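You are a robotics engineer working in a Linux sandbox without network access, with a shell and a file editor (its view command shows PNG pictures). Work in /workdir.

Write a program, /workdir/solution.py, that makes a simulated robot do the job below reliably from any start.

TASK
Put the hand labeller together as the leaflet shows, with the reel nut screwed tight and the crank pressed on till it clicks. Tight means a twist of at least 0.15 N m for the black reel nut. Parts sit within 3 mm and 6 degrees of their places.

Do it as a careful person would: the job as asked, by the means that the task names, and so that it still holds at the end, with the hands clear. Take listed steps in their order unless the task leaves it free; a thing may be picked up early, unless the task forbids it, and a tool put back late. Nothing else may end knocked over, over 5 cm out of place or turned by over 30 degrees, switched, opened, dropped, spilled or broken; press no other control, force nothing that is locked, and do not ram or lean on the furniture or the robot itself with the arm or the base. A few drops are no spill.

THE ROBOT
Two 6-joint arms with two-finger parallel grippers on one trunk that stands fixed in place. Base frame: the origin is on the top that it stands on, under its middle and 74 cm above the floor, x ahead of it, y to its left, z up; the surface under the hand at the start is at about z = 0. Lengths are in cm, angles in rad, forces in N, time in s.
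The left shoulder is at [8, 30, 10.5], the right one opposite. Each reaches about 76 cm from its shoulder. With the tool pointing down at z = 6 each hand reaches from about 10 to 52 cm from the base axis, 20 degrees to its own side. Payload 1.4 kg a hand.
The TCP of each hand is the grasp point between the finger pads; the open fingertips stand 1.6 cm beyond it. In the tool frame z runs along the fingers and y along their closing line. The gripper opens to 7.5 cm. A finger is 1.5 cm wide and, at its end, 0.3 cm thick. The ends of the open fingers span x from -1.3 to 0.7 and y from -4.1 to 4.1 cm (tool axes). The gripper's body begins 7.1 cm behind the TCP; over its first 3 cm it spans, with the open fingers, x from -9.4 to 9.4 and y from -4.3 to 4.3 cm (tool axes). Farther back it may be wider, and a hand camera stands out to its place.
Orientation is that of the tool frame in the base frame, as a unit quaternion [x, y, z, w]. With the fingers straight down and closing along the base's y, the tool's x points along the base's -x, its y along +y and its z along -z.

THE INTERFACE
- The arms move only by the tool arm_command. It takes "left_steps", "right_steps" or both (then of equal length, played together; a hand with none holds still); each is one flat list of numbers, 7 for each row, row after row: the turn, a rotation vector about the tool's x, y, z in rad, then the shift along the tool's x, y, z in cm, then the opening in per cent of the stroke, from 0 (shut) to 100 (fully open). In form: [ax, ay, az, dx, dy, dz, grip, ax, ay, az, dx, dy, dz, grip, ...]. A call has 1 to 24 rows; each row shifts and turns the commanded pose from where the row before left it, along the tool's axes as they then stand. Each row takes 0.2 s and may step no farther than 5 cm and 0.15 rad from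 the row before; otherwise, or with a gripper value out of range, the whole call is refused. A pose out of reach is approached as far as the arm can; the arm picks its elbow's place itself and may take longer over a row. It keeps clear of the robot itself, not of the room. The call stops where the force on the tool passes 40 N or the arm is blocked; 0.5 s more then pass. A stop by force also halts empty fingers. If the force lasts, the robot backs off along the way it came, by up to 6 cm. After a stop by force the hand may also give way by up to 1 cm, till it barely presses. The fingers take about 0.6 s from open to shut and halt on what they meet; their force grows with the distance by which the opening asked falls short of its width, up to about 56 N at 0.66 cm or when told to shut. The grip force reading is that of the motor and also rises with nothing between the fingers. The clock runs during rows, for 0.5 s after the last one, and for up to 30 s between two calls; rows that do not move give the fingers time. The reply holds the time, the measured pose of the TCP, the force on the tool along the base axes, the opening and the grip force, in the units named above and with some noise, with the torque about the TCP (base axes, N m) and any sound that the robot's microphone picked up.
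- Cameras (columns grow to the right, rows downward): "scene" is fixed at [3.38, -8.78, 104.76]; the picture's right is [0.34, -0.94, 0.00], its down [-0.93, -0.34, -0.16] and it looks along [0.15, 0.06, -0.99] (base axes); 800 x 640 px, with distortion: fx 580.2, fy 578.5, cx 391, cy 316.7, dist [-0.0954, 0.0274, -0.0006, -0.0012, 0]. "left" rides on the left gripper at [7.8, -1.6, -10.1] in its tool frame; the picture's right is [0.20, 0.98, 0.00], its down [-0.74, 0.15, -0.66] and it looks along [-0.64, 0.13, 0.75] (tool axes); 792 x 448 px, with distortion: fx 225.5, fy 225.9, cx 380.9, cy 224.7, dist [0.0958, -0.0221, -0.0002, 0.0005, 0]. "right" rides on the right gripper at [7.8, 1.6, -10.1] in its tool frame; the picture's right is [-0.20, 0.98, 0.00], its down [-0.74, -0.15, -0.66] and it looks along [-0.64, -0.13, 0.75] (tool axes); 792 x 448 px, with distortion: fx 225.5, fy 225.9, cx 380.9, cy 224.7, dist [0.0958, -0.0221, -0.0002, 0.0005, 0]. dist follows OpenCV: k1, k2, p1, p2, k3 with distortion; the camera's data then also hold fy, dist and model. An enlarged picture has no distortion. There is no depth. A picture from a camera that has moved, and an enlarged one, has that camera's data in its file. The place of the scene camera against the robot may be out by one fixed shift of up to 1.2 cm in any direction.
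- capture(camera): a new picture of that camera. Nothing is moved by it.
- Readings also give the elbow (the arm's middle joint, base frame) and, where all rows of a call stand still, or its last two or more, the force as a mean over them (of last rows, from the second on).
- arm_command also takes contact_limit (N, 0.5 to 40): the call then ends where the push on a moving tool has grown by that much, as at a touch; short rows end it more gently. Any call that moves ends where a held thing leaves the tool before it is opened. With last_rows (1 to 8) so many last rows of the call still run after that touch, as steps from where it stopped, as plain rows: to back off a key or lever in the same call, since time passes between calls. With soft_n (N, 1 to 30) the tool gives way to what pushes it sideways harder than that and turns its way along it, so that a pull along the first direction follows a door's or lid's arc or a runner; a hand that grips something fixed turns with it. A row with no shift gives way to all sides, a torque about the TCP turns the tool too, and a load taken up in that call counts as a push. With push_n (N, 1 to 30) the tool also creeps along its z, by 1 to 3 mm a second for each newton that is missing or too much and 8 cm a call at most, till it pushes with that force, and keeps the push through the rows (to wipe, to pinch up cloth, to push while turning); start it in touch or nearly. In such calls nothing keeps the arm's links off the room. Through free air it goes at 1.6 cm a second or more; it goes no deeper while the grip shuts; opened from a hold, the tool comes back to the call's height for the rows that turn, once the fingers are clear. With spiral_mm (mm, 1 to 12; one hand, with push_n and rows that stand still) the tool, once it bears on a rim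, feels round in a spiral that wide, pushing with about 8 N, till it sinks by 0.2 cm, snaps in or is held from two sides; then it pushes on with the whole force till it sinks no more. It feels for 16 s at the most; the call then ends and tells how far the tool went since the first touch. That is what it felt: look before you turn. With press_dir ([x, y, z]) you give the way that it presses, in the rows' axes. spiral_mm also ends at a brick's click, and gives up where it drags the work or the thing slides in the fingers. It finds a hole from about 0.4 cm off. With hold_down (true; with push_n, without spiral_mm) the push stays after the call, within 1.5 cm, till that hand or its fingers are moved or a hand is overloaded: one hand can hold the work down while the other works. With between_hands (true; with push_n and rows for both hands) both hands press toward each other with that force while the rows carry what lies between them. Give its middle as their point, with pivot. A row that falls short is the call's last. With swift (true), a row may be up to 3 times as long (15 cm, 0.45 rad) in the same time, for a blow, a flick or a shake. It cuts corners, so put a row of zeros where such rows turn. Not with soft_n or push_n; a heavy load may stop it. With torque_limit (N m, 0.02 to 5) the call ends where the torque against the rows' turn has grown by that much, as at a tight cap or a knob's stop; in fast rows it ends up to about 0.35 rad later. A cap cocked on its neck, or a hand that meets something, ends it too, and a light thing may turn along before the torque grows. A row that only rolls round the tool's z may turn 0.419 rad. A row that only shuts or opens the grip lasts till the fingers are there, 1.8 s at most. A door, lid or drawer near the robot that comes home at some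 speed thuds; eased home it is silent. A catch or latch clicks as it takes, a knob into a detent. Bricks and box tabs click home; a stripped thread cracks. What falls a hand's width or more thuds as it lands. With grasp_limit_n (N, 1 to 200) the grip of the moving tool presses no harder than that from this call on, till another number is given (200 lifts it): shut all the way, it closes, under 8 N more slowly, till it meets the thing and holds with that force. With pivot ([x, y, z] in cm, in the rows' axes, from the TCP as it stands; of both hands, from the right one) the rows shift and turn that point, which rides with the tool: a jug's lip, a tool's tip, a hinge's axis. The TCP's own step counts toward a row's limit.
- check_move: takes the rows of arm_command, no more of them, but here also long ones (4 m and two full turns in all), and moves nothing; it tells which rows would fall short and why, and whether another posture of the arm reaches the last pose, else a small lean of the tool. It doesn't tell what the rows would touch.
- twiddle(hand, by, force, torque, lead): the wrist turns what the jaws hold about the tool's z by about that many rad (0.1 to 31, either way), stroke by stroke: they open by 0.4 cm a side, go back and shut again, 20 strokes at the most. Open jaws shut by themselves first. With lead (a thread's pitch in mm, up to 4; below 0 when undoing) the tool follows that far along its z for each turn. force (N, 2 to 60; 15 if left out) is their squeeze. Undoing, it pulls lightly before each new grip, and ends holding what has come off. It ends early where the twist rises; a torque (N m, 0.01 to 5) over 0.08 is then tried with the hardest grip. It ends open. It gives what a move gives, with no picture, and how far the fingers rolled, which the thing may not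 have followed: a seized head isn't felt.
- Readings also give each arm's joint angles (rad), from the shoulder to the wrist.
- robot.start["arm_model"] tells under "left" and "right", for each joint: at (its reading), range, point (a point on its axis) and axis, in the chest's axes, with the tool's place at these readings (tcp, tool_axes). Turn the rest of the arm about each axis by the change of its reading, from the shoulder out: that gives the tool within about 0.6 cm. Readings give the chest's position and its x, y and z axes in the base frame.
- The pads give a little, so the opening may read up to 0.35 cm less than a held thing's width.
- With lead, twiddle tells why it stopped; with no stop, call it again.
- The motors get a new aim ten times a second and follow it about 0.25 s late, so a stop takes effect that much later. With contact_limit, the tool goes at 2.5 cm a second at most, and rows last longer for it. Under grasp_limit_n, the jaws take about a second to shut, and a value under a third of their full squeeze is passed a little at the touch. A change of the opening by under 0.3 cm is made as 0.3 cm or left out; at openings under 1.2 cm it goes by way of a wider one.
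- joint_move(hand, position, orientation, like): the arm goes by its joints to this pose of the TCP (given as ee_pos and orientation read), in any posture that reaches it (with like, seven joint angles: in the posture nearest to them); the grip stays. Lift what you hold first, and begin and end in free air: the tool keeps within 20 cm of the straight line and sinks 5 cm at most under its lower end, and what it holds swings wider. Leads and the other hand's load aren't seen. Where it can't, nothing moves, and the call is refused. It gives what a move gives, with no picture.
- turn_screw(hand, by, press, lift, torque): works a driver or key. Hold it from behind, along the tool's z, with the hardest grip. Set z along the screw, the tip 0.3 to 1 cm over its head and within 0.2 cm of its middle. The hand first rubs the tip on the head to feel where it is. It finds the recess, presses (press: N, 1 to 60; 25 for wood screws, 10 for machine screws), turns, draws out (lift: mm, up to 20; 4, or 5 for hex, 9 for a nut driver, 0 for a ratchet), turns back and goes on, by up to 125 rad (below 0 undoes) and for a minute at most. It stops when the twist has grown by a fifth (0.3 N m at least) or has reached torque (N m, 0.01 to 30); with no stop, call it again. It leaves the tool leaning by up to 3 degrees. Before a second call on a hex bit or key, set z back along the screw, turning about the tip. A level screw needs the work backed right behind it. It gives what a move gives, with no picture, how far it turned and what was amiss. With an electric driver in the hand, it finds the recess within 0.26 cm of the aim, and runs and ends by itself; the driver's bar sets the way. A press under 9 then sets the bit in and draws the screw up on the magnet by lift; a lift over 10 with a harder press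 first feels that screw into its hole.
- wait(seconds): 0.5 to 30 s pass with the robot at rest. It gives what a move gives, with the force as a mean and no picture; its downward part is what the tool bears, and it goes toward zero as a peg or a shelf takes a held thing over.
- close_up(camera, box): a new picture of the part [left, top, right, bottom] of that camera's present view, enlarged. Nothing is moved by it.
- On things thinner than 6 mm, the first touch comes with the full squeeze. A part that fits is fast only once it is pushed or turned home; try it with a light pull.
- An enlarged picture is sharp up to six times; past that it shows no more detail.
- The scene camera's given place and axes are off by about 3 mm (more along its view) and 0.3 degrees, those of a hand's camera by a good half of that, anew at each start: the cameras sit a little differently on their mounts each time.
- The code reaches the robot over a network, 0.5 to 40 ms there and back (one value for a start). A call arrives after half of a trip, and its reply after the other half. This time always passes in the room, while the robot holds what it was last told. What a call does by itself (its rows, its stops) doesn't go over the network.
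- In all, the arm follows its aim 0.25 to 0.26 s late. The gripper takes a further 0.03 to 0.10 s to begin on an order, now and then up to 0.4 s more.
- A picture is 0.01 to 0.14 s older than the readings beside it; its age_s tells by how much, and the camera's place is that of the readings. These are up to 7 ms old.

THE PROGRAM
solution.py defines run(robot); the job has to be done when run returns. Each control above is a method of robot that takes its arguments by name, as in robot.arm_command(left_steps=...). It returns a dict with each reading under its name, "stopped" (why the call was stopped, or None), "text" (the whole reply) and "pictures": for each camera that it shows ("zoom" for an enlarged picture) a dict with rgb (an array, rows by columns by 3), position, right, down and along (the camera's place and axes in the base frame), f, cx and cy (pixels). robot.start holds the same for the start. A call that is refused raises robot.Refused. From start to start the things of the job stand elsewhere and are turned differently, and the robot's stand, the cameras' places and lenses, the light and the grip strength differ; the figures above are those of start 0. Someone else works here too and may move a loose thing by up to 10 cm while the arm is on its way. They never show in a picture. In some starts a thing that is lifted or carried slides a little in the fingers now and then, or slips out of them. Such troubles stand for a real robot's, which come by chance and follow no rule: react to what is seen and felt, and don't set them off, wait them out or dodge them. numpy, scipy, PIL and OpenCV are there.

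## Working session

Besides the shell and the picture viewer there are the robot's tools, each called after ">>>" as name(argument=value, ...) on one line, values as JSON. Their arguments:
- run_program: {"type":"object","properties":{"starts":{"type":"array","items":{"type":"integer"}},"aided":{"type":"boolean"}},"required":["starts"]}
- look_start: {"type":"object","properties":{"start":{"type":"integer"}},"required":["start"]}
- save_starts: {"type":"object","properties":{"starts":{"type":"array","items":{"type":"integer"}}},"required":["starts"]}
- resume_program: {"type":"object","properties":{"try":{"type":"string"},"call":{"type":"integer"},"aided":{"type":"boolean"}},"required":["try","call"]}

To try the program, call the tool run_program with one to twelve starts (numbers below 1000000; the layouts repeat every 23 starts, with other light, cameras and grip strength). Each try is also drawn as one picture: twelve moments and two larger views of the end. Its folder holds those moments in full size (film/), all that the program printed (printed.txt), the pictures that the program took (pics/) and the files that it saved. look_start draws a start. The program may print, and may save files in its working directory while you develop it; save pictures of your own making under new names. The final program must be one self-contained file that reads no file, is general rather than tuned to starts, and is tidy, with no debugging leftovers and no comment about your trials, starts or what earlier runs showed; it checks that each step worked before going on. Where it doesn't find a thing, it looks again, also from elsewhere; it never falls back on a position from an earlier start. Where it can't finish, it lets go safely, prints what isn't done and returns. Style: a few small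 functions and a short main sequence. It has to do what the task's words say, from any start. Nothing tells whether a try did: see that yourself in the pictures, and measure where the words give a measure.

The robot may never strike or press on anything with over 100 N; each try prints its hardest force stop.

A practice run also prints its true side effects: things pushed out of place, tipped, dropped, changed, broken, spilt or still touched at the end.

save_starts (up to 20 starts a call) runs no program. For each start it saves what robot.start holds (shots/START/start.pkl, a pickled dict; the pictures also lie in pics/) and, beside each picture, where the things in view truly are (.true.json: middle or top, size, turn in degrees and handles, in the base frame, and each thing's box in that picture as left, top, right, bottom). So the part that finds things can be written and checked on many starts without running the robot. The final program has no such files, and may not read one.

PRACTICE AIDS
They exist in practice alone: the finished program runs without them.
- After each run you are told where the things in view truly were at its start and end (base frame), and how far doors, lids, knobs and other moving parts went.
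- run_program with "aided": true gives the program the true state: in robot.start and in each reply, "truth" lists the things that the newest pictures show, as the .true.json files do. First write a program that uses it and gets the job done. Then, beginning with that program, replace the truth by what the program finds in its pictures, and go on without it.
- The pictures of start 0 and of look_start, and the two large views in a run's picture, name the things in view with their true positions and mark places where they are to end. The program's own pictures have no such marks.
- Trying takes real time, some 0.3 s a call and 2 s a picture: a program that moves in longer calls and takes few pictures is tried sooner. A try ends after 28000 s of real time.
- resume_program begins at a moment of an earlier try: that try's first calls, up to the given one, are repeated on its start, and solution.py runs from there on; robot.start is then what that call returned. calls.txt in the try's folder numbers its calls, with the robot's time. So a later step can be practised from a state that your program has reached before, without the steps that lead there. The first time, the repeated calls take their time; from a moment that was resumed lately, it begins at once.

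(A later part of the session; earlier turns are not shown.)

```bash
cd /workdir; cat dev/f_arm.py dev/g_bench.py
```

```text
# ---------------------------------------------------------------- moving an arm

class Trouble(Exception):
    """A step went otherwise than planned."""


class Kinematics:
    """An arm's true kinematics for a set of errors.

    These are the offsets of its six joints, the give of four of them per N m, the tilt of its foot,
    the TCP's shift at the home pose, the tool's turn and shift on the last link, and the play of the first joint.
    """

    USUAL = np.r_[np.zeros(6), np.array([0.04, 0.08, 0.5, 1.1, 0, -1]) * DEG, np.zeros(9), 0.15 * DEG]
    DOUBT = np.r_[np.array([0.5, 0.6, 0.7, 2.4, 2.0, 2.2, 0.02, 0.04, 0.2, 0.4, 0.4, 0.3]) * DEG, 0.2, 0.2, 0.2,
                  np.full(3, 0.15 * DEG), 0.08, 0.08, 0.1, 0.05 * DEG]
    HOME = np.array([0, 0.45, 1.45, 1.25, 0, 0])

    def __init__(self, hand, errors):
        self.hand, self.errors = hand, errors
        self.foot, self.tip = pose(turn=(*errors[10:12], 0)), pose(errors[18:21], errors[15:18])
        self.play = errors[21] * np.eye(6)[0]
        read, true = link_poses(hand, self.HOME)[-1], self.tool(self.joints(self.HOME, 0))
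        self.foot[:3, 3] = (read - true)[:3, 3] + errors[12:15]

    def offsets(self, q):
        return self.errors[:6] + (self.errors[6:10] * weight_torques(self.hand, q)) @ np.eye(4, 6, 1)

    def frames(self, q):
        frames = [self.foot @ link for link in link_poses(self.hand, q)]
        return frames[:-1] + [frames[-1] @ self.tip]

    def tool(self, q):
        return self.frames(q)[-1]

    def joints(self, motors, slack):
        """The true joint angles; slack (-1 to 1) tells against which side of its play the first motor lies."""
        return motors + self.offsets(motors) - slack * self.play

    def motors(self, q, slack):
        return q - self.offsets(q - self.offsets(q)) + np.multiply.outer(slack, self.play)

    def solve(self, tools):
        return joints_for(self.hand, inv(self.foot) @ tools @ inv(self.tip), self.errors[:6])


def slack_along(angles, slack, play):
    """The slack of a joint with this much play at each of a row of angles."""
    slacks = itertools.accumulate(np.diff(angles), lambda s, step: np.clip(s + step / play, -1, 1), initial=slack)
    return np.array(list(slacks))


class Arm:
    """One arm, moved and seen in true poses: its readings are corrected by the errors learnt so far."""

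    def __init__(self, robot, hand):
        self.robot, self.hand, self.model = robot, hand, Kinematics(hand, Kinematics.USUAL)
        self.opening, self.held, self.hold, self.first_hold, self.held_width = STROKE, None, None, None, 0.0
        self.slack, self.heard, self.misses = 0.0, "", 0
        self.take(robot.start)
        camera = camera_pose(robot.start["pictures"][hand])
        self.mount = self.given_mount = inv(link_poses(hand, self.motors)[-1]) @ camera

    def take(self, reply):
        turn = Rotation.from_quat(reply[self.hand + "_orientation"]).as_rotvec()
        self.motors = joints_for(self.hand, pose(reply[self.hand + "_ee_pos"], turn))[0]
        self.width, self.push = reply[self.hand + "_width"], reply[self.hand + "_force"][2]
        self.heard += "".join(line for line in reply["text"].splitlines() if line.startswith("heard"))
        self.reply = reply  # DEV
        return reply

    @property
    def q(self):
        return self.model.joints(self.motors, self.slack)

    @property
    def tool(self):
        return self.model.tool(self.q)

    def balls(self, q, width=None, load=None):
        """Balls that fill the upper arm, the forearm, and the hand with its load (balls in the tool's frame)."""
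        frames = self.model.frames(q)
        hand = hand_balls(max(self.width, self.opening) if width is None else width, SIDE[self.hand])
        return (*arm_balls(frames), carried(frames[-1], hand if load is None else np.vstack([hand, load])))

    def parkings(self):
        """Joint angles with the arm folded away over its shoulder, the usual ones first; a load stays low."""
        if self.held:
            ways = [(swing, -0.1, 1.8, 1.3) for swing in (0.1, -0.4, 0.4)]
        else:
            ways = [(swing, *fold) for fold in ((-0.7, 1.7, 0.2), (-1.35, 2.75, 0)) for swing in (0.1, -0.6, 0.6)]
            ways += [(swing, 0.3, 1.4, 1.15) for swing in (0.2, -0.4)]
        return np.pad(ways, ((0, 0), (0, 2))) * (SIDE[self.hand], 1, 1, 1, 1, 1)

    def steps(self, motors, longest=(0.149, 4.9)):
        """The rows that take the motors from where they are through these angles."""
        tools = link_poses(self.hand, np.vstack([self.motors, motors]))[-1]
        steps = inv(tools[:-1]) @ tools[1:]
        rows = np.hstack([turn_of(steps), steps[:, :3, 3]])
        rows /= np.maximum((norm(rows.reshape(-1, 2, 3), axis=2) / longest).max(1), 1)[:, None]
        rows = np.column_stack([rows, np.full(len(rows), 100 * self.opening / STROKE)])
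        return {self.hand + "_steps": rows.round(5).ravel().tolist()}

    def may_take(self, q):
        """Whether the robot would let the arm go through these joint angles, close to its body as they are."""
        motors = self.model.motors(q, 0)
        motors = np.vstack([np.linspace(self.motors, motors[0], 13)[1:-1], motors])
        short = re.search(r"short: row ([\d, ]+)", self.robot.check_move(**self.steps(motors, np.inf))["text"])
        return not short or int(short[1].split(",")[-1]) <= len(motors) - len(q)

    def drive(self, motors, **options):
        """One call that takes the motors from where they are through these angles, a row for each."""
        swings = np.vstack([self.motors, motors])[:, 0]
        reply = self.take(self.robot.arm_command(**self.steps(motors), **options))
        swings[1:] += self.motors[0] - swings[-1]
        self.slack = slack_along(swings if np.ptp(swings) > 2 * DEG else swings[[0, -1]], self.slack, 0.15 * DEG)[-1]
        if self.held and self.width < 0.6 * self.held_width:
            name, self.held = self.held.kind.name, None
            raise Trouble(f"the {name} slipped out of the fingers")
        return reply["stopped"]

    def follow(self, way, stride=3.5, **options):
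        """Move through joint angles, easing in and out; tells why it stopped on the way, if it did."""
        way = np.vstack([self.q, way])
        way = np.vstack([np.linspace(a, b, 40, endpoint=False) for a, b in zip(way, way[1:])] + [way[-1]])
        motors = self.model.motors(way, slack_along(way[:, 0], self.slack, 0.04 * DEG))
        tools = link_poses(self.hand, motors)[-1]
        steps = inv(tools[:-1]) @ tools[1:]
        effort = np.maximum(norm(steps[:, :3, 3], axis=1) / stride, norm(turn_of(steps), axis=1) / 0.13)
        effort = np.cumsum(np.r_[0, effort + 1e-9])
        calls = np.linspace(0, effort[-1], 2 + int(effort[-1] / 20))
        for first, last in zip(calls, calls[1:]):
            count = np.arange(int(min(3 * (last - first) + 1, last - first + 3)))
            pace = np.cumsum(np.minimum(np.minimum(count + 1, count[::-1] + 1), 3))
            marks = first + (last - first) * pace / pace[-1]
            stopped = self.drive(np.column_stack([np.interp(marks, effort, joint) for joint in motors.T]), **options)
            if stopped:
                return stopped
        return None

    def glide(self, goal, stride=1.5, **options):
        """Move the tool straight to a pose."""
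        start = self.tool
        tools = np.array([nudge(start, share * gap(start, goal)) for share in np.linspace(0.2, 1, 5)])
        path, margin = self.model.solve(tools)
        if margin.min() < -0.03:
            raise Trouble("the arm can't get there")
        return self.follow(path, stride, **options)

    def settle(self, goal, within_cm):
        """Glide to a pose, and again while the arm comes to rest beside it."""
        most = max(self.push, 0) + 15
        for _ in range(7):
            miss = gap(self.tool, goal)
            if norm(miss * (5, 5, 5, 1, 1, 0.5)) < within_cm:
                return
            if self.glide(goal) or self.push > most:
                raise Trouble("the hand met something")
        if norm(gap(self.tool, goal)[3:]) > within_cm + 0.3:
            raise Trouble("the arm doesn't get there")

    def press(self, force):
        """Creep straight down until the tool pushes with this force, and ease off again."""
        below = self.model.motors(self.model.solve(pose(-Z) @ self.tool)[0], self.slack)
        down = (inv(link_poses(self.hand, self.motors)[-1]) @ link_poses(self.hand, below)[-1])[:3, 3]
        return self.drive([self.motors] * 6, push_n=force, press_dir=unit(down).round(4).tolist())

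    def grip(self, opening, **options):
        self.opening = min(opening, STROKE)
        self.drive(self.motors, **options)

    def look(self, points=None):
        """A view by the hand's camera, enlarged about these points."""
        picture = enlarge(self.robot, self.hand, self.tool @ self.mount, points)
        self.motors = joints_for(self.hand, camera_pose(picture) @ inv(self.given_mount))[0]
        view = View(picture, self.tool @ self.mount, [(finger_shape(self.width), self.tool, 0.12)])
        view.tool = self.tool
        return view

    def find_mount(self):
        """Measure where the camera sits on the hand, by the fingers in its pictures."""
        shifts = []
        for opening in (2.0, 5.0):
            self.grip(opening)
            view = self.look(place(self.tool, around(-0.5 * Z, np.array([1.5, opening / 2 + 0.5, 2.2]))))
            view.camera, view.screens = self.given_mount, []
            cov = spread(0.002, 0.15, self.given_mount[:3, 3])
            shifts.append(best_fit([view], finger_shape(self.width), ONLY, cov, (0.4, 0.2, 0.1, 0.07), jitters=8))
            note("mount", self.hand, fmt(shifts[-1].at), round(shifts[-1].score, 2))  # DEV
        weights = [inv(found.cov) for found in shifts]
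        mean = np.linalg.solve(sum(weights), sum(w @ gap(np.eye(4), found.at) for w, found in zip(weights, shifts)))
        self.mount = inv(nudge(np.eye(4), mean)) @ self.given_mount


# ---------------------------------------------------------------- what is where

class Thing:
    """A part at a pose; a doubtful one has to be seen from near by before it is taken."""

    def __init__(self, kind, at, doubtful=False):
        self.kind, self.at, self.doubtful = kind, at, doubtful

    @property
    def middle(self):
        return place(self.at, self.kind.middle)


def hull_of(balls):
    corners = np.array(list(itertools.product((-0.75, 0.75), repeat=3)))
    ways = np.vstack([corners[[0, 3, 5, 6]], around(0, 1.1)])
    return Solid((balls[:, None, :3] + balls[:, None, 3:] * ways).reshape(-1, 3))


class Bench:
    """The arms, the board, the base with the parts fitted so far (in its frame), and the loose parts."""

    BASE_DOUBT = np.array([0.015, 1.0, 1.0])
    ROOM = [box((-60, 120), (-120, 120), (-5, 0)), *STAND]

    def __init__(self, robot):
        self.robot, self.arms = robot, [Arm(robot, hand) for hand in HANDS]
        self.camera = camera_pose(robot.start["pictures"]["scene"])
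        self.board = self.furniture = self.base = self.first_survey = None
        self.loose, self.fitted, self.mistaken = [], [], []
        self.cov = np.diag(np.r_[self.BASE_DOUBT, Kinematics.DOUBT, Kinematics.DOUBT] ** 2)

    def other(self, arm):
        return self.arms[arm is self.arms[0]]

    def missing(self, kind):
        """How many parts of a kind are neither fitted, held nor known to lie somewhere."""
        things = self.loose + self.fitted + [arm.held for arm in self.arms if arm.held]
        return sum(step.kind is kind for step in JOB) - sum(thing.kind is kind for thing in things)

    def known(self, kind):
        return [thing for thing in self.loose if thing.kind is kind]

    def failures(self, kind, point):
        """How often a part of this kind has turned out not to be at a point."""
        return sum(thing.kind is kind and norm(thing.middle - point) < 1.5 for thing in self.mistaken)

    def strike_off(self, thing):
        self.loose.remove(thing)
        self.mistaken.append(thing)

    def machine(self, but=None):
        """The solids of the base and of the parts on it."""
        return BASE + [s for thing in self.fitted if thing is not but for s in moved(thing.kind.shape, thing.at)]

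    def bodies(self, arm=None, but=None, parked=False):
        """All that an arm must keep clear of, with the other arm where it is or where it parks."""
        bodies = [(self.ROOM, np.eye(4))] + [(thing.kind.shape, thing.at) for thing in self.loose if thing is not but]
        if self.board is not None:
            bodies += [(self.furniture, self.board), (self.machine(but), self.base)]
        if arm:
            other = self.other(arm)
            bulk = other.balls(other.parkings()[0] if parked else other.q)
            bodies.append(([hull_of(balls + (0, 0, 0, 1.2 * parked)) for balls in bulk], np.eye(4)))
        return bodies

    def ground(self, points, inset=0.0):
        """The height of the level surface under points."""
        on_board = BOARD_TOP * within(self.board, points, 33 - inset, 15 - inset)
        return np.maximum(on_board, (BASE_FOOT + BASE_TOP) * within(self.base, points, 13 - inset, 7.5 - inset))

    def sunk(self, kind, at, but=None):
        """The share of a part at a pose that would lie well inside the ground or other things."""
        points = place(at, kind.filling)
        inside = points[:, 2] < self.ground(points, 0.4) - 0.3
        for shape, where in self.bodies(but=but):
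            local, middle = place(inv(where), points), place(inv(where) @ at, kind.middle)
            for solid in (s for s in shape if not s.inner and s.distance(middle) < kind.radius):
                inside |= solid.distance(local) < -0.3
        return inside.mean()

    def supported(self, view, kind, at):
        """A part's pose, moved along the line of sight to the lowest place where it doesn't sink into anything."""
        ray = (view.camera[:3, 3] - at[:3, 3]) / (view.camera[2, 3] - at[2, 3])
        heights = np.arange(-0.3, 8, 0.2) - place(at, kind.points)[:, 2].min()
        return next((pose((h + 0.3) * ray) @ at for h in heights if not self.sunk(kind, pose(h * ray) @ at)), at)

    def grounded(self, view, kind, at):
        """A part's pose, moved a little along the line of sight if it reaches under the ground."""
        points, ray = place(at, kind.points), view.camera[:3, 3] - place(at, kind.middle)
        return pose(np.clip((self.ground(points, 0.4) - points[:, 2]).max(), 0, 0.6) * ray / ray[2]) @ at

    def look(self, points=None):
        return View(enlarge(self.robot, "scene", self.camera, points), self.camera)

    def chart(self, view):
        return Map(view, np.vstack([balls + (0, 0, 0, margin) for arm in self.arms
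                                    for balls, margin in zip(arm.balls(arm.q), (-0.6, 0.3, 0.5))]))

    def survey(self):
        """The scene camera's map of the table, compared with its first."""
        chart = self.chart(self.look()).balanced(self.board, self.base)
        self.first_survey = self.first_survey or chart
        chart.compare(self.first_survey)
        return chart

    def find_board(self, least):
        """Find the board and the leaflet behind it, and level the scene camera by the board."""
        view = self.look().behind([([hull_of(balls) for balls in arm.balls(arm.q)], np.eye(4), 0) for arm in self.arms])
        guess = self.chart(view).slab((1, 0, -1), 33, 15, np.arange(-120, -59, 2.5) * DEG, 0)
        guesses, reaches = guess @ pose(np.outer((0, -1, 1), X)), (2, 1, 0.6, 0.4)
        found = best_fit([view], BOARD, guesses, spread((0.01, 0.01, 0.03), 1), reaches, keep=6, jitters=6)
        note("board", fmt(found.at), round(found.score, 2))  # DEV
        picture("board", [view], [(BOARD, found.at)])  # DEV
        if found.score < least:
            raise Trouble("the board isn't to be seen")
        guesses = found.at @ pose([(x, 27.3, 0) for x in range(-9, 10, 3)])
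        leaflet = best_fit([view], LEAFLET, guesses, spread((0.003, 0.003, 0.03), (0.5, 2, 0.05)), reaches, jitters=4)
        note("leaflet", fmt(inv(found.at) @ leaflet.at), round(leaflet.score, 2))  # DEV
        places = [leaflet.at] if leaflet.score > 0.5 else guesses[[1, -2]]  # if it doesn't show, it gets a wide berth
        self.furniture = BOARD + SURROUNDINGS + [s for at in places for s in moved(LEAFLET, inv(found.at) @ at)]
        self.camera = levelled(found.at, 0) @ inv(found.at) @ self.camera
        return levelled(found.at, 0)

    def find_base(self):
        """Find the base, either way round, with the scene camera."""
        guess = self.chart(self.look()).slab((-0.5, 1, -0.5), 13, 7.5, np.arange(0, 180, 5) * DEG, BASE_FOOT)
        view = self.look(place(guess, BASE[0].points * 1.1))
        doubt = spread((0.003, 0.003, 0.05), (1, 1, 0.02))
        found = best_fit([view], self.machine(), guess @ SPINS[::12], doubt, (1.5, 0.7, 0.4, 0.2), jitters=4)
        note("base", fmt(found.at), round(found.score, 2))  # DEV
        if found.score < 0.3:
            raise Trouble("the base isn't to be seen")
        self.base = levelled(found.at, BASE_FOOT)
        self.cov[:3], self.cov[:, :3] = 0, 0
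        self.cov[:3, :3] = np.diag(self.BASE_DOUBT ** 2)

    def believe(self, step):
        """The base's pose and the arms' kinematics after a step in all that self.cov covers."""
        return (nudge(self.base, np.r_[0, 0, step[:3], 0]),
                [Kinematics(arm.hand, arm.model.errors + part) for arm, part in zip(self.arms, np.split(step[3:], 2))])

    def sight_base(self, arm, views):
        """Fit the base in views from where the hand is, learn from it, and give the base's pose in the tool's frame."""
        tool = arm.tool
        self.cov[:3, :3] += np.diag([0.001, 0.02, 0.02]) ** 2

        def expected(step):
            base, models = self.believe(step)
            model = models[self.arms.index(arm)]
            return tool @ inv(model.tool(model.joints(arm.motors, arm.slack))) @ base

        step, noise = np.zeros(len(self.cov)), spread(0.15 * DEG, 0.05, tool[:3, 3] - self.base[:3, 3])
        slope = np.column_stack([gap(self.base, expected(d)) / 1e-4 for d in 1e-4 * np.eye(len(step))])
        doubt = slope @ self.cov @ slope.T + noise
        reach = np.clip(1.5 * np.trace(doubt[3:, 3:]) ** 0.5, 0.5, 3.5)
        hiding = [(thing.kind.shape, thing.at, 0.4) for thing in self.loose]
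        hiding += [(arm.held.kind.shape, tool @ arm.hold, 0.15)] if arm.held else []
        shown = [view.behind(hiding) for view in views]
        for boldness in (1, 3):
            found = best_fit(shown, self.machine(), [self.base], 4 * boldness * doubt, np.geomspace(reach, 0.1, 5),
                             jitters=int(8 * boldness * reach))
            if found.score > 0.55:
                break
        miss = gap(self.base, found.at)
        surprise = miss @ inv(doubt + found.cov) @ miss
        note("sight", arm.hand, f"score {found.score:.2f} seen {found.seen:.0f} reach {reach:.1f} chi {surprise:.0f}", fmt(inv(self.base) @ found.at))  # DEV
        picture("base", shown, [(self.machine(), found.at)])  # DEV
        if found.score < 0.45 or found.seen < 60:
            raise Trouble("the base isn't where it was")
        if surprise > 40:
            self.cov[:3, :3] += np.diag(miss[2:5] ** 2)
            noise *= 4
        gain = self.cov @ slope.T @ inv(slope @ self.cov @ slope.T + noise + found.cov)
        for _ in range(3):
            step = gain @ (gap(expected(step), found.at) + slope @ step)
        self.cov -= gain @ slope @ self.cov
        self.base, (self.arms[0].model, self.arms[1].model) = self.believe(step)
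        return inv(tool) @ found.at
```

```bash
cd /workdir; cat dev/h_travel.py dev/i_survey.py dev/l_finish.py dev/m_main.py
```

```text
# ---------------------------------------------------------------- getting about

def clearances(arm, q, bodies, width=None, load=None):
    """The least distance of the arm, at these joint angles, from each solid of bodies and from its own upper arm."""
    upper, fore, hand = arm.balls(np.atleast_2d(q), width, load)
    rough = hand[:, (hand[0, :, 3] > 1) | (np.arange(hand.shape[1]) % 8 == 0), None]
    own = norm(rough[..., :3] - upper[:, None, :, :3], axis=-1) - rough[..., 3] - upper[:, None, :, 3]
    return np.r_[gaps(np.concatenate([fore, hand], 1), bodies), min(own.min() - 1.2, 3.0)]


def load_of(kind, hold):
    """Balls that fill a held part, in the tool's frame."""
    points = np.vstack([s.middle + share * (s.points[::1 + len(s.points) // 16] - s.middle)
                        for s in kind.shape if not s.inner for share in ((1, 1, 1), (0.4, 0.4, 1))])
    return np.column_stack([place(hold, points), np.full(len(points), 0.2)])


def raised(arm, q, height):
    """Joint angles with the tool at least this high: straight above its place or, out of reach, by the shoulder."""
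    tool = arm.model.tool(q)
    if tool[2, 3] >= height:
        return q
    tool[2, 3] = height
    lowest, highest = LOWEST + (0.1, 0.1, 0.55, 0.1, 0.1, 0.1), HIGHEST - 0.1
    q = np.clip(arm.model.solve(tool)[0], np.minimum(q, lowest), np.maximum(q, highest))
    lifts = q - np.outer(np.arange(0, 0.6, 0.01), np.eye(6)[1])
    return lifts[np.argmax(arm.model.tool(lifts)[:, 2, 3] > height - 0.2)]


def rise(arm, height):
    """Take the hand straight up by this much."""
    q, start = arm.q, arm.tool[2, 3]
    arm.follow([raised(arm, q, start + share * height) for share in (0.25, 0.5, 0.75, 1)], 1.5)


def travel(bench, arm, goal):
    """Take the arm to these joint angles by a way that is high and clear."""
    bodies, start = bench.bodies(arm), arm.q
    load = load_of(arm.held.kind, arm.hold) if arm.held else None
    ends = clearances(arm, np.array([start, goal]), bodies, load=load)
    needed = np.minimum(2.0, ends - 0.25 * np.abs(ends) - 0.1)
    for attempt in range(80):
        height = (10, 13, 17, 23)[attempt % 4]
        way = [start, raised(arm, start, height), raised(arm, goal, height), goal]
        if attempt >= 4:
            detour = (way[1] + way[2]) / 2 + RANDOM.normal(0, 0.2 + attempt / 150, 6)
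            way.insert(2, np.clip(detour, LOWEST + 0.3, HIGHEST - 0.3))
        legs = (np.linspace(a, b, 3 + int(10 * np.abs(a - b).max())) for a, b in zip(way, way[1:]))
        if all(arm.model.solve(arm.model.tool(leg))[1].min() > -0.05
               and (clearances(arm, leg, bodies, load=load) > needed).all() for leg in legs):
            note("travel", arm.hand, attempt, goal.round(2))  # DEV
            maybe_drop(arm, way)  # DEV
            if arm.follow(way[1:]):
                raise Trouble("the arm was stopped on its way")
            return
    raise Trouble("there is no clear way for the arm")


def park(bench, arm, choice=0):
    """Take the arm out of the other's way."""
    if np.abs(arm.q - arm.parkings()[choice]).max() > 0.15:
        travel(bench, arm, arm.parkings()[choice])


def clear_views(bench, count):
    """Park the arms in so many ways, each showing the scene camera what it has seen least; pauses after each."""
    points = np.array([(x, y, 1.5) for x in range(8, 53, 2) for y in range(-46, 47, 2) if x > 20 or abs(y) < 22])
    eye, wanted = bench.camera[:3, 3], 1.0 + 3 * (norm(points - 31 * X, axis=1) < 18)
    for _ in range(count):
        for arm in bench.arms:
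            balls = np.concatenate(arm.balls(arm.parkings()), 1)[:, :, None]
            hidden = (norm(np.cross(balls[..., :3] - eye, unit(points - eye)), axis=-1) < balls[..., 3]).any(1)
            choice = np.argmin(hidden @ wanted / wanted.sum() + 0.01 * (np.arange(len(hidden)) > 0))
            note("park", arm.hand, choice, hidden.mean(1).round(2))  # DEV
            park(bench, arm, choice)
            wanted *= 1 + 30 * hidden[choice]
        yield


def viewpoints(bench, arm, target, count):
    """Joint angles, each unlike the ones before, at which the hand's camera sees a point clear of the fingers."""
    q = RANDOM.uniform((-1.7, -0.6, 0.6, -0.2, -0.6, -1.5), (1.7, 1.3, 2.8, 1.35, 0.6, 1.5), (30000, 6))
    tools, eye = arm.model.tool(q), arm.mount[:3, 3]
    local = place(inv(tools), target[None])[:, 0]
    off_axis, distance = angle_between(local - eye, X - eye), norm(local - eye, axis=1)
    steep = angle_between(place(tools, eye[None])[:, 0] - target, Z) < 0.9
    covered = np.any([solid.hides(local, eye, 1.5) for solid in finger_shape(STROKE)], 0)
    usable = (tools[:, 2, 3] > 12) & (tools[:, 2, 2] < -0.75) & steep & ~covered & (off_axis < 0.7)
    q = q[usable][np.argsort((off_axis + distance / 25)[usable])[:40]]
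    bodies, apart = bench.bodies(arm), np.linspace(9, 8, len(q))
    while count and apart.max(initial=0) > 0:
        best = apart.argmax()
        apart[best] = 0
        if clearances(arm, q[best], bodies).min() > 2.5:
            apart, count = np.minimum(apart, norm(q - q[best], axis=1)), count - 1
            yield q[best]


def stations(bench, point, count):
    """Take the nearer hand to so many places from which it sees a point; gives its arm at each."""
    arm = bench.arms[int(point[1] < 0)]
    park(bench, bench.other(arm))
    arm.opening = STROKE
    for q in viewpoints(bench, arm, point, count):
        travel(bench, arm, q)
        yield arm


def calibrate(bench):
    """Learn each arm's errors from views of the base, and bring the scene camera into line with the arms."""
    first = bench.base
    for arm in bench.arms:
        arm.find_mount()
        seen = 0
        for q in viewpoints(bench, arm, bench.base[:3, 3], 8):
            travel(bench, arm, q)
            try:
                bench.sight_base(arm, [arm.look(place(bench.base, BASE[0].points * 1.2))])
                seen += 1
            except Trouble:
                continue
            if seen == 4:
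                break
        park(bench, arm)
        note("errors", arm.hand, (arm.model.errors[:12] / DEG).round(1), arm.model.errors[12:15].round(2), arm.model.errors[18:21].round(2), (arm.model.errors[21] / DEG).round(2), fmt(bench.base))  # DEV
    shift = bench.base @ inv(first)
    bench.camera, bench.board = shift @ bench.camera, shift @ bench.board


# ---------------------------------------------------------------- finding the loose parts

SEARCH_ORDER = (COVER, SPOOL, NEST, HUB, ROLL, DRUM, NUT, CRANK, ROLLER, PLATE)


def search(bench, kind, chart, look, thorough=False):
    """The likeliest part of a kind in a chart, each spot seen enlarged by look; None if there is none."""
    known = bench.loose + [Thing(thing.kind, bench.base @ thing.at)
                           for thing in bench.fitted if not thorough or thing.kind is kind]
    taken = [(place(thing.at, s.middle), s.half[:2].max() + 0.6) for thing in known for s in thing.kind.shape]
    taken.append((place(bench.board @ PLATE_STAND, Z), 2.3) if kind is PLATE else (place(bench.base, (*SLOT, 2)), 2.6))
    taken = [(middle, radius / (1 + thorough)) for middle, radius in taken]
    taken += [(thing.middle, 1.5) for thing in bench.mistaken
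              if thing.kind is kind and bench.failures(kind, thing.middle) > 1]
    spoken_for = np.array([thing.middle for thing in known] + [middle for middle, _ in taken])
    best, least = None, 0.25 if thorough else 0.38
    for spot in chart.spots(kind, taken, 8 if kind is PLATE else 4):
        view = look(around(spot, kind.radius + 3))
        found = identify(view, kind, spot, bench.ground(spot), kind.rests + kind.tumbles * thorough, 1.3)[0]
        rating = found.score * min(1.0, 0.5 + chart.agreement(kind, found.at))
        rating *= np.clip(found.merit / (4 * kind.radius), 0, 1)
        middle = place(found.at, kind.middle)
        note("  spot", kind.name, spot[:2], f"score {found.score:.2f} merit {found.merit:.0f} rating {rating:.2f} tilt {angle_between(found.at[:3, 2], Z) / DEG:.0f}", true_near(kind, middle))  # DEV
        if rating > least and norm(spoken_for - middle, axis=1).min() > 1.2:
            doubtful = rating < 0.55 or look != bench.look or bench.failures(kind, middle) > 0
            best, least = Thing(kind, bench.supported(view, kind, found.at), doubtful), rating
            picture("find", [view], [(kind.shape, found.at)])  # DEV
        if least > 0.68:
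            break
    note("search", kind.name, f"{least:.2f}", best and fmt(best.at), best and true_near(kind, best.middle))  # DEV
    return best


def plate_in_holder(bench, chart):
    """The peel plate, if it stands in its holder."""
    stand = bench.board @ PLATE_STAND
    view = bench.look(around(place(stand, PLATE.middle), 4)).behind([(BOARD[1:], bench.board, 0.1)])
    found = best_fit([view], PLATE.shape, [stand], spread(0.03, (0.4, 0.4, 0.15)), (0.3, 0.15, 0.1), jitters=30)
    note("plate", round(found.score, 2), fmt(inv(stand) @ found.at), true_near(PLATE, place(found.at, PLATE.middle)))  # DEV
    picture("plate", [view], [(PLATE.shape, found.at)])  # DEV
    touched = chart.changed[chart.cells(place(stand, PLATE.filling))].mean() > 0.3
    note("changed", chart.changed[chart.cells(place(stand, PLATE.filling))].mean())  # DEV
    return Thing(PLATE, found.at, touched) if found.score > (0.52 if touched else 0.3) else None


def update(bench):
    """Forget the loose parts that the scene camera shows to be gone, and add the missing ones that it shows."""
    chart = bench.survey()
    for thing in list(bench.loose):
        if thing.kind is not PLATE and chart.shows(thing.middle) and chart.agreement(thing.kind, thing.at) < 0.2:
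            note("gone", thing.kind.name)  # DEV
            bench.loose.remove(thing)
    for kind in SEARCH_ORDER:
        for _ in range(bench.missing(kind)):
            found = kind is PLATE and plate_in_holder(bench, chart) or search(bench, kind, chart, bench.look)
            bench.loose += [found] if found else []


def look_at(arm, kind, at, margin=1.0):
    return arm.look(around(place(at, kind.middle), kind.radius + margin))


def measure(bench, views, thing, guess, rests=(), drift=0.05, least=0.33):
    """Set a loose part's pose by the hand's views of it: near the guess and lying flat, unless they clearly show
    it tilted or in another of these rests."""
    kind, spot, fits = thing.kind, place(guess, thing.kind.shape[0].middle), []
    others = identify(views[0], kind, spot, bench.ground(spot), rests, 2.2)[:1 + len(rests) // 6]
    hiding = [(bench.machine()[int(bench.ground(spot) > BOARD_TOP):], bench.base, 0.1), (BOARD[1:], bench.board, 0.1)]
    hiding += [(other.kind.shape, other.at, 0.3) for other in bench.loose if other is not thing]
    views = [view.behind(hiding) for view in views]
    for at in [guess] + [other.at for other in others]:
        flat = laid_flat(kind, at, bench.ground(place(at, kind.middle)))
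        plain = track(views, kind, flat, spread((0.012, 0.012, 0.1), (0.4, 0.4, 0.18)), drift)
        free = track(views, kind, at, spread(0.12, 0.4, at[:3, :3] @ kind.middle), drift)
        for found in (plain, free):
            if kind is PLATE:  # its bright face is smaller than its outline, which makes it seem farther off
                found.at = bench.grounded(views[-1], kind, found.at)
            found.discount(bench.sunk(kind, found.at, thing))
        fits.append(likelier(plain, free))
        note("measure", kind.name, f"flat {plain.score:.2f} free {free.score:.2f} seen {fits[-1].seen:.0f} sunk {bench.sunk(kind, fits[-1].at, thing):.2f}", place(fits[-1].at, kind.middle).round(2), "free-flat", gap(plain.at, free.at).round(2), true_near(kind, place(fits[-1].at, kind.middle)))  # DEV
    found = ranked(fits, 0.3)[0]
    if found is not fits[0]: note("OTHER REST")  # DEV
    picture("measure", views[-1:], [(kind.shape, found.at)])  # DEV
    if found.score > least:
        thing.at = found.at
    return found.score > least


def inspect(bench, thing):
    """Look at a doubtful part from near by and from two sides, and put its pose right or strike it off."""
    kind = thing.kind
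    views = [look_at(arm, kind, thing.at, 2) for arm in stations(bench, thing.middle, 2)]
    thing.doubtful, least = False, 0.53 if kind is PLATE else 0.35
    if views and not measure(bench, views, thing, thing.at, kind.rests + kind.tumbles, 0.25, least):
        bench.strike_off(thing)
        bench.mistaken.append(thing)


def searches(bench, kind):
    """Look for a part from one place after the other, and then all over again more thoroughly; pauses after each."""
    yield
    for thorough in (False, True):
        for _ in clear_views(bench, 3):
            update(bench)
            if thorough and not bench.known(kind):
                yield search(bench, kind, bench.survey(), bench.look, True)
            yield
        if kind is PLATE:  # standing in a slot, it hardly shows from above
            yield Thing(kind, bench.base @ pose((*SLOT, BASE_TOP)), doubtful=True)
            yield Thing(kind, bench.board @ PLATE_STAND, doubtful=True)
        for x, y in itertools.product((20, 40), (-36, -12, 12, 36)):
            for arm in stations(bench, np.array([x, y, 6.0]), 1):
                yield search(bench, kind, bench.chart(arm.look()).balanced(bench.board, bench.base), arm.look, thorough)


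def locate(bench, kind):
    """The loose parts of a kind, with no doubt left; one is looked for if none is known."""
    for found in searches(bench, kind):
        bench.loose += [found] if found else []
        for thing in [thing for thing in bench.loose if thing.doubtful]:
            inspect(bench, thing)
        if bench.known(kind):
            return bench.known(kind)
    bench.mistaken.clear()
    raise Trouble(f"the {kind.name} isn't to be found")


# ---------------------------------------------------------------- screwing the nut tight, pressing the crank on

PITCH, TWIST = 0.125, 0.4


def widest_turn(bench, kind, at, angles, starts):
    """Arm, grasp, and first and last angle of the longest run of angles through which a part can be turned."""
    grasps = [grasp for grasp in grasps_of(kind) if grasp.tool[2, 2] < -0.8]
    bodies, runs = bench.bodies(but=bench.fitted[-1]), []
    for arm in bench.arms:
        stances = Stances(arm, at @ spin(Z, angles), grasps, APPROACH, bodies)
        for (index, grasp), start in itertools.product(enumerate(grasps), starts):
            costs = stances.costs[index, start:start + 14]
            count = int(np.cumprod(costs < 4).sum())
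            if count:
                cost = 8 * angle_between(grasp.tool[:3, 2], -Z) + grasp.cost / 4 + costs[:count].mean() - count
                q = stances.q[0, index, start:start + count]
                runs.append((cost, arm, grasp, angles[start], angles[start + count - 1], q))
    for _, arm, grasp, first, last, q in sorted(runs, key=lambda run: run[0]):
        if first != last and clearances(arm, q, bodies, grasp.width + SPARE_OPENING).min() > 0.08:
            note("turn", kind.name, arm.hand, round(first, 2), round(last, 2), fmt(grasp.tool), grasp.width)  # DEV
            return arm, grasp, first, last
    raise Trouble(f"the {kind.name} can't be turned")


def sweep(arm, angle, axis, sink=0.0, **options):
    """Turn the tool about the upright line through a point, going down by sink."""
    shares = np.linspace(0, 1, 25)[1:]
    tools = pose(axis - np.outer(shares, sink * Z), np.outer(shares, angle * Z)) @ pose(-axis) @ arm.tool
    return arm.follow(arm.model.solve(tools)[0], **options)


def close_in(bench, arm, at, grasp, heights):
    """Come down to a grasp on the part fitted last, looking at it from these heights above that; gives its pose."""
    thing = bench.fitted[-1]
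    for height in heights:
        arm.settle(lifted(at @ grasp.tool, height), 0.3)
        found = sight_on_pin(bench, arm, thing, at)
        if found.score < 0.33:
            raise Trouble(f"the {thing.kind.name} isn't where it was")
        at = found.at @ spin(unit(np.cross(found.at[2, :3], Z)), -angle_between(found.at[2, :3], Z))
    arm.settle(at @ grasp.tool, 0.12)
    return at


def hold_fast(arm, grasp, force):
    arm.grip(0, grasp_limit_n=force)
    if abs(arm.width - grasp.width) > 0.4:
        raise Trouble("the part isn't between the fingers as it should be")


def tighten(bench):
    """Screw the nut down, stroke by stroke, until two strokes running are stopped by its twist."""
    nut = bench.fitted[-1]
    arm, grasp, first, last = widest_turn(bench, NUT, bench.base @ nut.at, -np.arange(38) * 15 * DEG, range(24))
    at, sink, stops = bench.base @ nut.at @ spin(Z, first), PITCH * (first - last) / (2 * np.pi), 0
    hover(bench, arm, at @ grasp.tool, grasp.width)
    for stroke in range(int(60 / (first - last + 0.1))):
        at = close_in(bench, arm, at, grasp, [0] if stroke else [APPROACH, 0])
        hold_fast(arm, grasp, 42)
        nut.at[2, 3], start = at[2, 3] - BASE_FOOT, arm.tool
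        stopped = sweep(arm, last - first, at[:3, 3], sink + 0.05, torque_limit=TWIST)
        turned = (0.5 - turn_of(arm.tool @ inv(start))[2]) % (2 * np.pi) - 0.5
        note("stroke", stroke, stopped and stopped[:60], arm.width, round(turned, 2), arm.reply[arm.hand + "_force"], arm.reply[arm.hand + "_wrist_torque"])  # DEV
        stops = stops + 1 if "torque" in (stopped or "") and (turned < 0.4 or not stops) else 0
        arm.grip(grasp.width + SPARE_OPENING)
        if stops == 2:
            break
        sweep(arm, turned, at[:3, 3])
    rise(arm, APPROACH)
    if stops < 2 or nut.at[2, 3] > NUT_SEAT[2, 3] + 0.25:
        raise Trouble("the black nut doesn't get tight on the cover")
    nut.at = NUT_SEAT


def press_crank(bench):
    """Press on the crank, right over the shaft, with the shut fingertips until it clicks."""
    at = bench.base @ bench.fitted[-1].at
    grasps = [Grasp(lifted(poke.tool, 2.3), 0, poke.cost) for poke in pokes((0, 5, 10, 15, 20, 30))]
    cost, index, poke = cheapest([Stances(arm, at[None], grasps, APPROACH, bench.bodies()) for arm in bench.arms])
    if cost == np.inf:
        raise Trouble("the crank can't be pressed")
    arm, poke = bench.arms[index], grasps[poke]
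    note("poke", arm.hand, round(cost, 1), fmt(poke.tool))  # DEV
    hover(bench, arm, at @ poke.tool, 0)
    close_in(bench, arm, at, poke, [APPROACH, 1])
    arm.grip(0)
    arm.heard = ""
    home = arm.tool  # DEV
    for force in (10, 22, 30):
        arm.press(force)
        note("press", force, gap(home, arm.tool).round(2), arm.reply[arm.hand + '_force'], words(arm.reply)[1:])  # DEV
        if "snap" in arm.heard:
            break
    rise(arm, APPROACH)
    if "snap" not in arm.heard:
        raise Trouble("the crank doesn't click")
    bench.fitted[-1].at[2, 3] = CRANK_SEAT[2, 3]


def turn_crank(bench):
    """Turn the crank until it points as the leaflet shows."""
    crank = bench.fitted[-1]
    for _ in range(5):
        at, left = bench.base @ crank.at, turn_of(CRANK_SEAT @ inv(crank.at))[2]
        if abs(left) < 3 * DEG:
            return
        angles = np.linspace(0, left, 2 + int(abs(left) / (15 * DEG)))
        arm, grasp, _, reached = widest_turn(bench, CRANK, at, angles, [0])
        wanted = at @ spin(Z, reached)
        hover(bench, arm, at @ grasp.tool, grasp.width)
        at = close_in(bench, arm, at, grasp, [APPROACH, 0])
        hold_fast(arm, grasp, 15)
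        sweep(arm, turn_of(wanted @ inv(at))[2], at[:3, 3])
        crank.at = crank.at @ spin(Z, reached)
        let_go(arm)
        found = sight_on_pin(bench, arm, crank, wanted)
        crank.at = crank.at @ spin(Z, turn_of(found.at @ inv(wanted))[2])
    raise Trouble("the crank doesn't stay as it is turned")


# ---------------------------------------------------------------- the job

def get_ready(bench):
    """Find the board and the base, and learn the arms' errors."""
    for least, _ in zip((0.55, 0.5, 0.35), clear_views(bench, 3)):
        with contextlib.suppress(Trouble):
            board = bench.find_board(least)
            bench.find_base()
            bench.board = board
            break
    else:
        raise Trouble("the labeller isn't to be seen")
    calibrate(bench)


def clear_hands(bench):
    """Take each hand up from the work, letting go of what it doesn't carry, and out of the way."""
    for arm in bench.arms:
        arm.grip(0 if arm.held else max(arm.opening, arm.width + SPARE_OPENING * (arm.opening == 0)))
        rise(arm, 12 - arm.tool[2, 3])
    next(clear_views(bench, 1))


def persist(bench, action, tries):
    """Do a step; after a trouble, clear the hands, see how things stand now and try again."""
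    for attempt in range(tries):
        try:
            if attempt and bench.board is not None:
                clear_hands(bench)
                bench.find_base()
                update(bench)
            return action(bench)
        except (Trouble, ValueError, bench.robot.Refused) as trouble:
            print("Trouble:", trouble)
            note("TROUBLE", trouble)  # DEV
    raise Trouble("it went wrong too often")


def put_away(bench):
    """Put down whatever is still held, and clear the hands."""
    for arm in bench.arms:
        if arm.held and not set_aside(bench, arm):
            lower(arm, lifted(arm.tool, -arm.tool[2, 3]), 8)
            let_go(arm)
    clear_hands(bench)


def leaflet():
    """The steps of the job, each as words and an action."""
    yield "find the labeller", get_ready
    if DO == ["survey"]: yield "survey", update  # DEV
    if DO == ["plates"]: yield "plates", plates  # DEV
    if DO == ["drops"]: yield from drop_steps()  # DEV
    for step in JOB:
        if DO and step.kind.name.split()[-1] not in DO: continue  # DEV
        yield f"fit the {step.kind.name}", functools.partial(put_on, step=step, shunned=[])
        if step.kind is NUT:
            yield "screw the nut tight", tighten
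    if DO and "crank" not in DO: return  # DEV
    yield "press the crank on", press_crank
    yield "turn the crank as the leaflet shows", turn_crank


def run(robot):
    robot = Spy(robot)  # DEV
    bench, steps = Bench(robot), list(leaflet())
    try:
        while steps:
            persist(bench, steps[0][1], 10)
            checkpoint(bench, steps[0][0])  # DEV
            steps.pop(0)
    except Trouble:
        print("Not done:", "; ".join(words for words, _ in steps))
    with contextlib.suppress(Trouble):
        persist(bench, put_away, 3)
```

```bash
cd /workdir; ls runs | tail -14; cat dev/dbg.py | sed -n 60,140p; cat /tmp/p.sh; cat dev/summ.py
```

```text
046_start5
046_start8
047_start1
047_start10
047_start12
047_start14
047_start16
047_start20
047_start22
047_start3
047_start4
047_start6
047_start7
047_start9
    th=lambda t:(t.kind.name,t.at)
    st=dict(furniture=[(s.points,s.weight) for s in bench.furniture],camera=bench.camera,board=bench.board,base=bench.base,cov=bench.cov,loose=[th(t) for t in bench.loose],fitted=[th(t) for t in bench.fitted],
        arms=[dict(errors=a.model.errors,held=a.held and th(a.held),**{k:getattr(a,k) for k in ('mount','given_mount','slack','opening','hold','first_hold','motors','width','held_width')}) for a in bench.arms],calls=_Log.calls)
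    os.makedirs('ck',exist_ok=True); pickle.dump(st,open(f'ck/{_Log.calls:04d}_{tag}.pkl'.replace(' ','_'),'wb'))
    if not os.path.exists('ck/start.pk'): pickle.dump(bench.robot.start,open('ck/start.pk','wb'))
def restore(robot,run,call):
    d=glob.glob(f'/workdir/runs/{run}*')[0]; st=ld(glob.glob(f'{d}/ck/{call:04d}_*')[0]); robot.start=ld(d+'/ck/start.pk')
    kinds={s.kind.name:s.kind for s in JOB}; th=lambda t:Thing(kinds[t[0]],t[1])
    bench=Bench(robot); _Log.calls=st['calls']
    for k in ('camera','board','base','cov'): setattr(bench,k,st[k])
    bench.furniture=[Solid(*s) for s in st['furniture']] if 'furniture' in st else BOARD+SURROUNDINGS+moved(LEAFLET,pose((0,27.3,0)))
    robot.check_move=lambda **k:{'text':''}
    bench.loose=[th(t) for t in st['loose']]; bench.fitted=[th(t) for t in st['fitted']]
    for a,s in zip(bench.arms,st['arms']):
        a.model=Kinematics(a.hand,s.pop('errors')); h=s.pop('held'); a.held=h and th(h)
        for k,v in s.items(): setattr(a,k,v)
    return bench
def run_picture(run,call):
    import json
    from PIL import Image
    d=glob.glob(f'/workdir/runs/{run}*')[0]; ns=[int(l.split()[0]) for l in open(d+'/raw.txt') if ' close_up ' in l[:16]]
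    f=sorted(glob.glob(d+'/pics/*_zoom.json'),key=lambda f:int(f.split('/')[-1].split('_')[0]))[ns.index(call)]
    p=json.load(open(f)); p['rgb']=np.array(Image.open(f[:-4]+'png').convert('RGB')); return p
def run_view(arm,run,call):
    p=run_picture(run,call); arm.motors=joints_for(arm.hand,camera_pose(p)@inv(arm.given_mount))[0]
    v=View(p,arm.tool@arm.mount,[(finger_shape(arm.width),arm.tool,0.12)]); v.tool=arm.tool; return v
def last_bench(run,before=1e9):
    class R: start=None
    d=glob.glob(f'/workdir/runs/{run}*')[0]
    return restore(R(),run,max(n for n in (int(f.split('/')[-1][:4]) for f in glob.glob(d+'/ck/*.pkl')) if n<=before))
def words(r): return [l for l in r['text'].split('\n') if not l.startswith(('left_','right_','t:','chest'))]
DO=[]; OFFSET=np.zeros(3)
ONLY_DROP=None; TUMBLE=0; DROP=0; _dropped={}
def maybe_drop(arm,way):
    if not DROP or not arm.held or _dropped.get(arm.held.kind.name,0)>=DROP: return
    if ONLY_DROP and arm.held.kind.name.split()[-1] not in ONLY_DROP: return
    _dropped[arm.held.kind.name]=_dropped.get(arm.held.kind.name,0)+1
    rng=np.random.default_rng(); s=rng.uniform(0.1,0.95); mid=way[1]+s*(way[-2]-way[1]); arm.follow([way[1],mid])
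    if TUMBLE:
        up=raised(arm,mid,15); arm.follow([up]); mid=np.clip(up+TUMBLE*rng.uniform(-1,1,6)*(0,0,0,1,1,0)-(0,0,0,.3*TUMBLE,0,0),LOWEST+.1,HIGHEST-.1); arm.follow([mid]); way=[mid,mid+(0.3,0,0,0,0,0),0]
    name=arm.held.kind.name; note('DROP',name,arm.tool[:3,3].round(1)); arm.held=None; arm.opening=min(arm.width+2.5,STROKE)
    arm.follow([mid+0.15*(way[-2]-mid)+1e-3]); raise Trouble(f'dropped the {name}')

def plates(bench):
    step=JOB[3]; put_on(bench,step,[])
    shunned=[]
    for k in range(5):
        t=bench.fitted.pop(); t=Thing(PLATE,bench.base@t.at); bench.loose.append(t)
        arm=bench.arms[k%2]; gs=[g for g in grasps_of(PLATE) if g.width<1]
        park(bench,bench.other(arm))
        st=Stances(arm,t.at@PLATE.twins,gs,APPROACH,bench.bodies(arm,t),np.random.default_rng().uniform(0,2,(len(gs),1)))
        c,_,g=cheapest([st])
        if c==np.inf: bench.fitted.append(Thing(PLATE,inv(bench.base)@t.at)); bench.loose.remove(t); continue
        t.at=st.best(g); note('plan peel plate cost',round(c,1),arm.hand,'lean',round(angle_between(gs[g].tool[:3,2],-Z)/DEG),'grip 0.3 seat')
        if take(bench,arm,t,gs[g]): insert(bench,arm,Goal(bench,PLATE,step=step))
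        else: put_on(bench,step,[])

ROUNDS=3; AREA=((-9,9),(-7,14)); WHICH=[3]; BEFORE=[0,1,2]
def drop_steps():
    for i in BEFORE: yield 'fit', functools.partial(put_on,step=JOB[i],shunned=[])
    for i in WHICH:
        for k in range(ROUNDS):
            yield 'drop', functools.partial(dropping,step=JOB[i],state=[])
            yield 'refit', functools.partial(refit,step=JOB[i],state=[],shunned=[])
def dropping(bench,step,state):
    if state: return
    rng=np.random.default_rng()
    if bench.fitted and bench.fitted[-1].kind is step.kind:
        t=bench.fitted.pop(); bench.loose.append(Thing(t.kind,bench.base@t.at))
    shunned=[]
    while not any(a.held for a in bench.arms): fetch(bench,step,shunned)
    arm=next(a for a in bench.arms if a.held); rise(arm,11-arm.tool[2,3])
    for _ in range(200):
        goal=arm.tool.copy(); goal[:3,3]=place(bench.base,np.array([rng.uniform(*AREA[0]),rng.uniform(*AREA[1]),0]))*(1,1,0)+rng.uniform(10,14)*Z
        goal[:3,:3]=(spin(Z,rng.uniform(-1,1))@spin(X,rng.uniform(-.3,.3))@spin(Y,rng.uniform(-.3,.3))@goal)[:3,:3]
        q,m=arm.model.solve(goal)
        if m>0.1 and clearances(arm,q,bench.bodies(arm),load=load_of(arm.held.kind,arm.hold)).min()>1: break
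    travel(bench,arm,q); state.append(1); note('DROP',step.kind.name,arm.tool[:3,3].round(1)); arm.held=None; arm.grip(arm.width+2.5)
def refit(bench,step,state,shunned):
    if not state: state.append(1); raise Trouble('dropped')
    put_on(bench,step,shunned)
#!/bin/bash
# p.sh RUN [max]
n=$(grep -n "DROP" runs/$1/log.txt | head -1 | cut -d: -f1); sed -n "$n,\$p" runs/$1/log.txt | grep -v "travel\|spot\|park\|changed\|sight\|eased\|\] plate \|\] base\|None None\|OTHER" | sed 's/  */ /g; s/free-flat.*//; s/\[ /[/g; s/ t[0-9]* r[0-9]*\]/]/; s/ peel plate//; s/ sunk 0.00//; s/ seen [0-9]*//; s/flat //; s/ free / /; s/-0\. /0 /g; s/0\. /0 /g; s/measure/m/; s/ plain \[.*free \[/ [/' | awk '/down/ {c++; if (c>2) next; sub(/\] \[.*/,"]")} !/down/ {c=0} {print}' | cut -c1-110 | head -${2:-80}
import glob,re,sys
for d in sorted(glob.glob(f'/workdir/runs/{sys.argv[1]}*')):
    out=[]; 
    for l in open(d+'/log.txt'):
        c=l[1:].split()[0]
        m=re.search(r'plan (?:\w+ )?(\w+) cost (\S+) (\w)\w+ lean (\d+) grip (\S+) (\w+)',l)
        if m: out.append(f"\n  {c} {m[1]} {m[2]}{m[3]} l{m[4]}{' HALT' if m[6]=='HALT' else ''}")
        elif ' down ' in l:
            out.append('d' if 'True' in l else 'D')
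        elif ' eased ' in l: out.append('e')
        elif ' load ' in l:
            m=re.search(r'plain (\S+) free (\S+)',l); out.append('.' if float(m[1])>float(m[2])-.06 else 'F')
        elif ' on pin ' in l: out.append(re.search(r' (0\.\d\d) ',l)[1][1:])
        elif 'TROUBLE' in l: out.append(f' [{c} '+l.split('TROUBLE')[1].strip()[:50]+']')
        elif 'OTHER REST' in l: out.append('<rest>')
        elif ' DROP ' in l: out.append('<DROP>')
        elif ' stroke ' in l: out.append('s' if 'None' in l else 'S')
        elif ' press ' in l: out.append('P')
        elif ' gone ' in l: out.append('<gone>')
    s=''.join(out); s=re.sub(r'(\.\d\ds)+',lambda m:f' {len(m[0])//4}s',s)
    print(d.split('/')[-1],l.split(']')[0],s.replace('\n  ',' | ') if len(sys.argv)<3 else s)
```

```bash
cd /workdir; bash /tmp/p.sh 047_start3 70 | cut -c1-190
```

```text
[142] DROP [38.1 -5. 14.2]
[143] TROUBLE dropped the
[196] m 0.20 0.24 sunk 0.16 [28.81 -6.18 4. ] 
[196] m 0.07 0.18 [28.25 -5.2 2.49] 
[196] m 0.17 0.07 [27.91 -5.91 4.01] 
[196] m 0.15 0.32 [29.1 -6.01 3.62] 
[201] m 0.27 0.28 [45.47 -7.75 2.5 ] 
[201] m 0.22 0.50 sunk 0.05 [46.08 -8.53 1.64] 
[201] m 0.29 0.29 [48.3 -7.75 1.02] 
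[201] m 0.12 0.54 [45.55 -8.81 2.85] 
[244] plan cost 47.8 right lean 90 grip 3.4 HALT [28.2 -28.2 0.95] [41.8 -100.8 -100.8] tilt 13
[246] m 0.18 0.54 [44.91 -8.47 2.87] 
[246] m 0.40 0.41 [48.19 -8.45 0.95] 
[248] m 0.21 0.20 [45.97 -8.52 1.08] 
[248] TROUBLE the isn't where it was
[303] m 0.27 0.35 [28.58 -5.53 4.19] 
[303] m 0.35 0.21 [29.72 -5.42 2.45] 
[303] m 0.27 0.40 [27.25 -5.7 4.32] 
[303] m 0.30 0.30 [26.97 -5.84 2.51] 
[308] m 0.18 0.22 [45.8 -7.87 2.5 ] 
[308] m 0.13 0.47 sunk 0.02 [45.32 -8.79 2.51] 
[308] m 0.15 0.51 [46.07 -8.61 2.13] 
[308] m 0.15 0.53 [46.21 -8.26 1.91] 
[364] search 0.64 [27.78 -8.77 4.84] [78.2 35.3 -42.1] 
[364] plan cost 5.6 right lean 38 grip 0.3 seat tilt 56
[366] m 0.29 0.26 [27.04 -10.29 2.45] 
[366] m 0.00 0.00 sunk 0.17 [29.53 -10.35 2.78] 
[366] TROUBLE the isn't where it was
[421] m 0.19 0.22 sunk 0.15 [29.27 -6.23 4. ] 
[421] m 0.41 0.08 [28.38 -5.92 2.45] 
[421] m 0.26 0.33 sunk 0.15 [28.88 -6.39 4.01] 
[421] m 0.05 0.09 [29.73 -5.56 2.46] 
[426] m 0.52 0.52 sunk 0.09 [46.02 -7.8 2.51] 
[426] m 0.13 0.15 [44.44 -8.99 2.5 ] 
[426] m 0.08 0.14 [50.73 -6.32 2.15] 
[426] m 0.18 0.22 [50.92 -4.59 0.72] 
[484] search 0.63 [27.78 -8.77 4.84] [78.2 35.3 -42.1] 
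[488] m 0.34 0.24 [28.81 -10.63 2.5 ] 
[488] m 0.37 0.38 [27.13 -10.9 3.93] 
[488] m 0.25 0.32 [28.83 -11.76 2.45] 
[488] m 0.39 0.28 [29.08 -11.71 2.5 ] 
[509] search 0.63 [27.78 -8.77 4.84] [78.3 35.3 -42. ] 
[514] m 0.44 0.18 [28.8 -10.67 2.53] 
[514] m 0.49 0.37 [28.83 -11.5 2.47] 
[514] m 0.08 0.16 [27.38 -11.54 2.47] 
[514] m 0.29 0.22 [27.16 -11.81 4. ] 
[535] search 0.64 [27.78 -8.77 4.84] [78.2 35.3 -42.1] 
[540] m 0.33 0.25 [27.04 -10.38 2.45] 
[540] m 0.34 0.06 [27.05 -11.43 4. ] 
[540] m 0.56 0.20 [27.09 -11.67 2.46] 
[540] m 0.15 0.10 [28.86 -11.66 2.47] 
[603] plan cost 22.3 right lean 90 grip 3.4 HALT [31.8 -43.2 0.15] [41.8 100.8 100.8] tilt 20
[605] m 0.31 0.50 [27.1 -11.58 2.37] 
[605] m 0.40 0.00 [28.82 -10.5 2.45] 
[607] m 0.27 0.28 [26.84 -11.72 2.45] 
[607] TROUBLE the isn't where it was
[660] m 0.05 0.44 [28.21 -6.04 4.05] 
[660] m 0.09 0.18 sunk 0.05 [28.39 -5.8 4.22] 
[660] m 0.16 0.12 sunk 0.02 [28.28 -6.23 4.01] 
[660] m 0.07 0.11 [28.56 -6.28 4. ] 
[665] m 0.18 0.17 [45.72 -7.32 2.5 ] 
[665] m 0.18 0.08 [45.21 -8.64 1.01] 
[665] m 0.16 0.10 [45.74 -7.64 0.95] 
[665] m 0.11 0.10 [45.25 -8.27 1. ] 
[726] search 0.63 [27.78 -8.77 4.84] [78.3 35.3 -42.1] 
[731] m 0.11 0.40 [27.65 -11.09 5.25] 
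[731] m 0.09 0.22 sunk 0.13 [27.84 -11.36 4.2 ] 
[731] m 0.10 0.15 sunk 0.25 [28.11 -11.87 4. ] 
[731] m 0.05 0.10 sunk 0.11 [28.13 -11.53 4. ] 
[752] search 0.62 [27.78 -8.77 4.84] [78.2 35.3 -42.1] 
```

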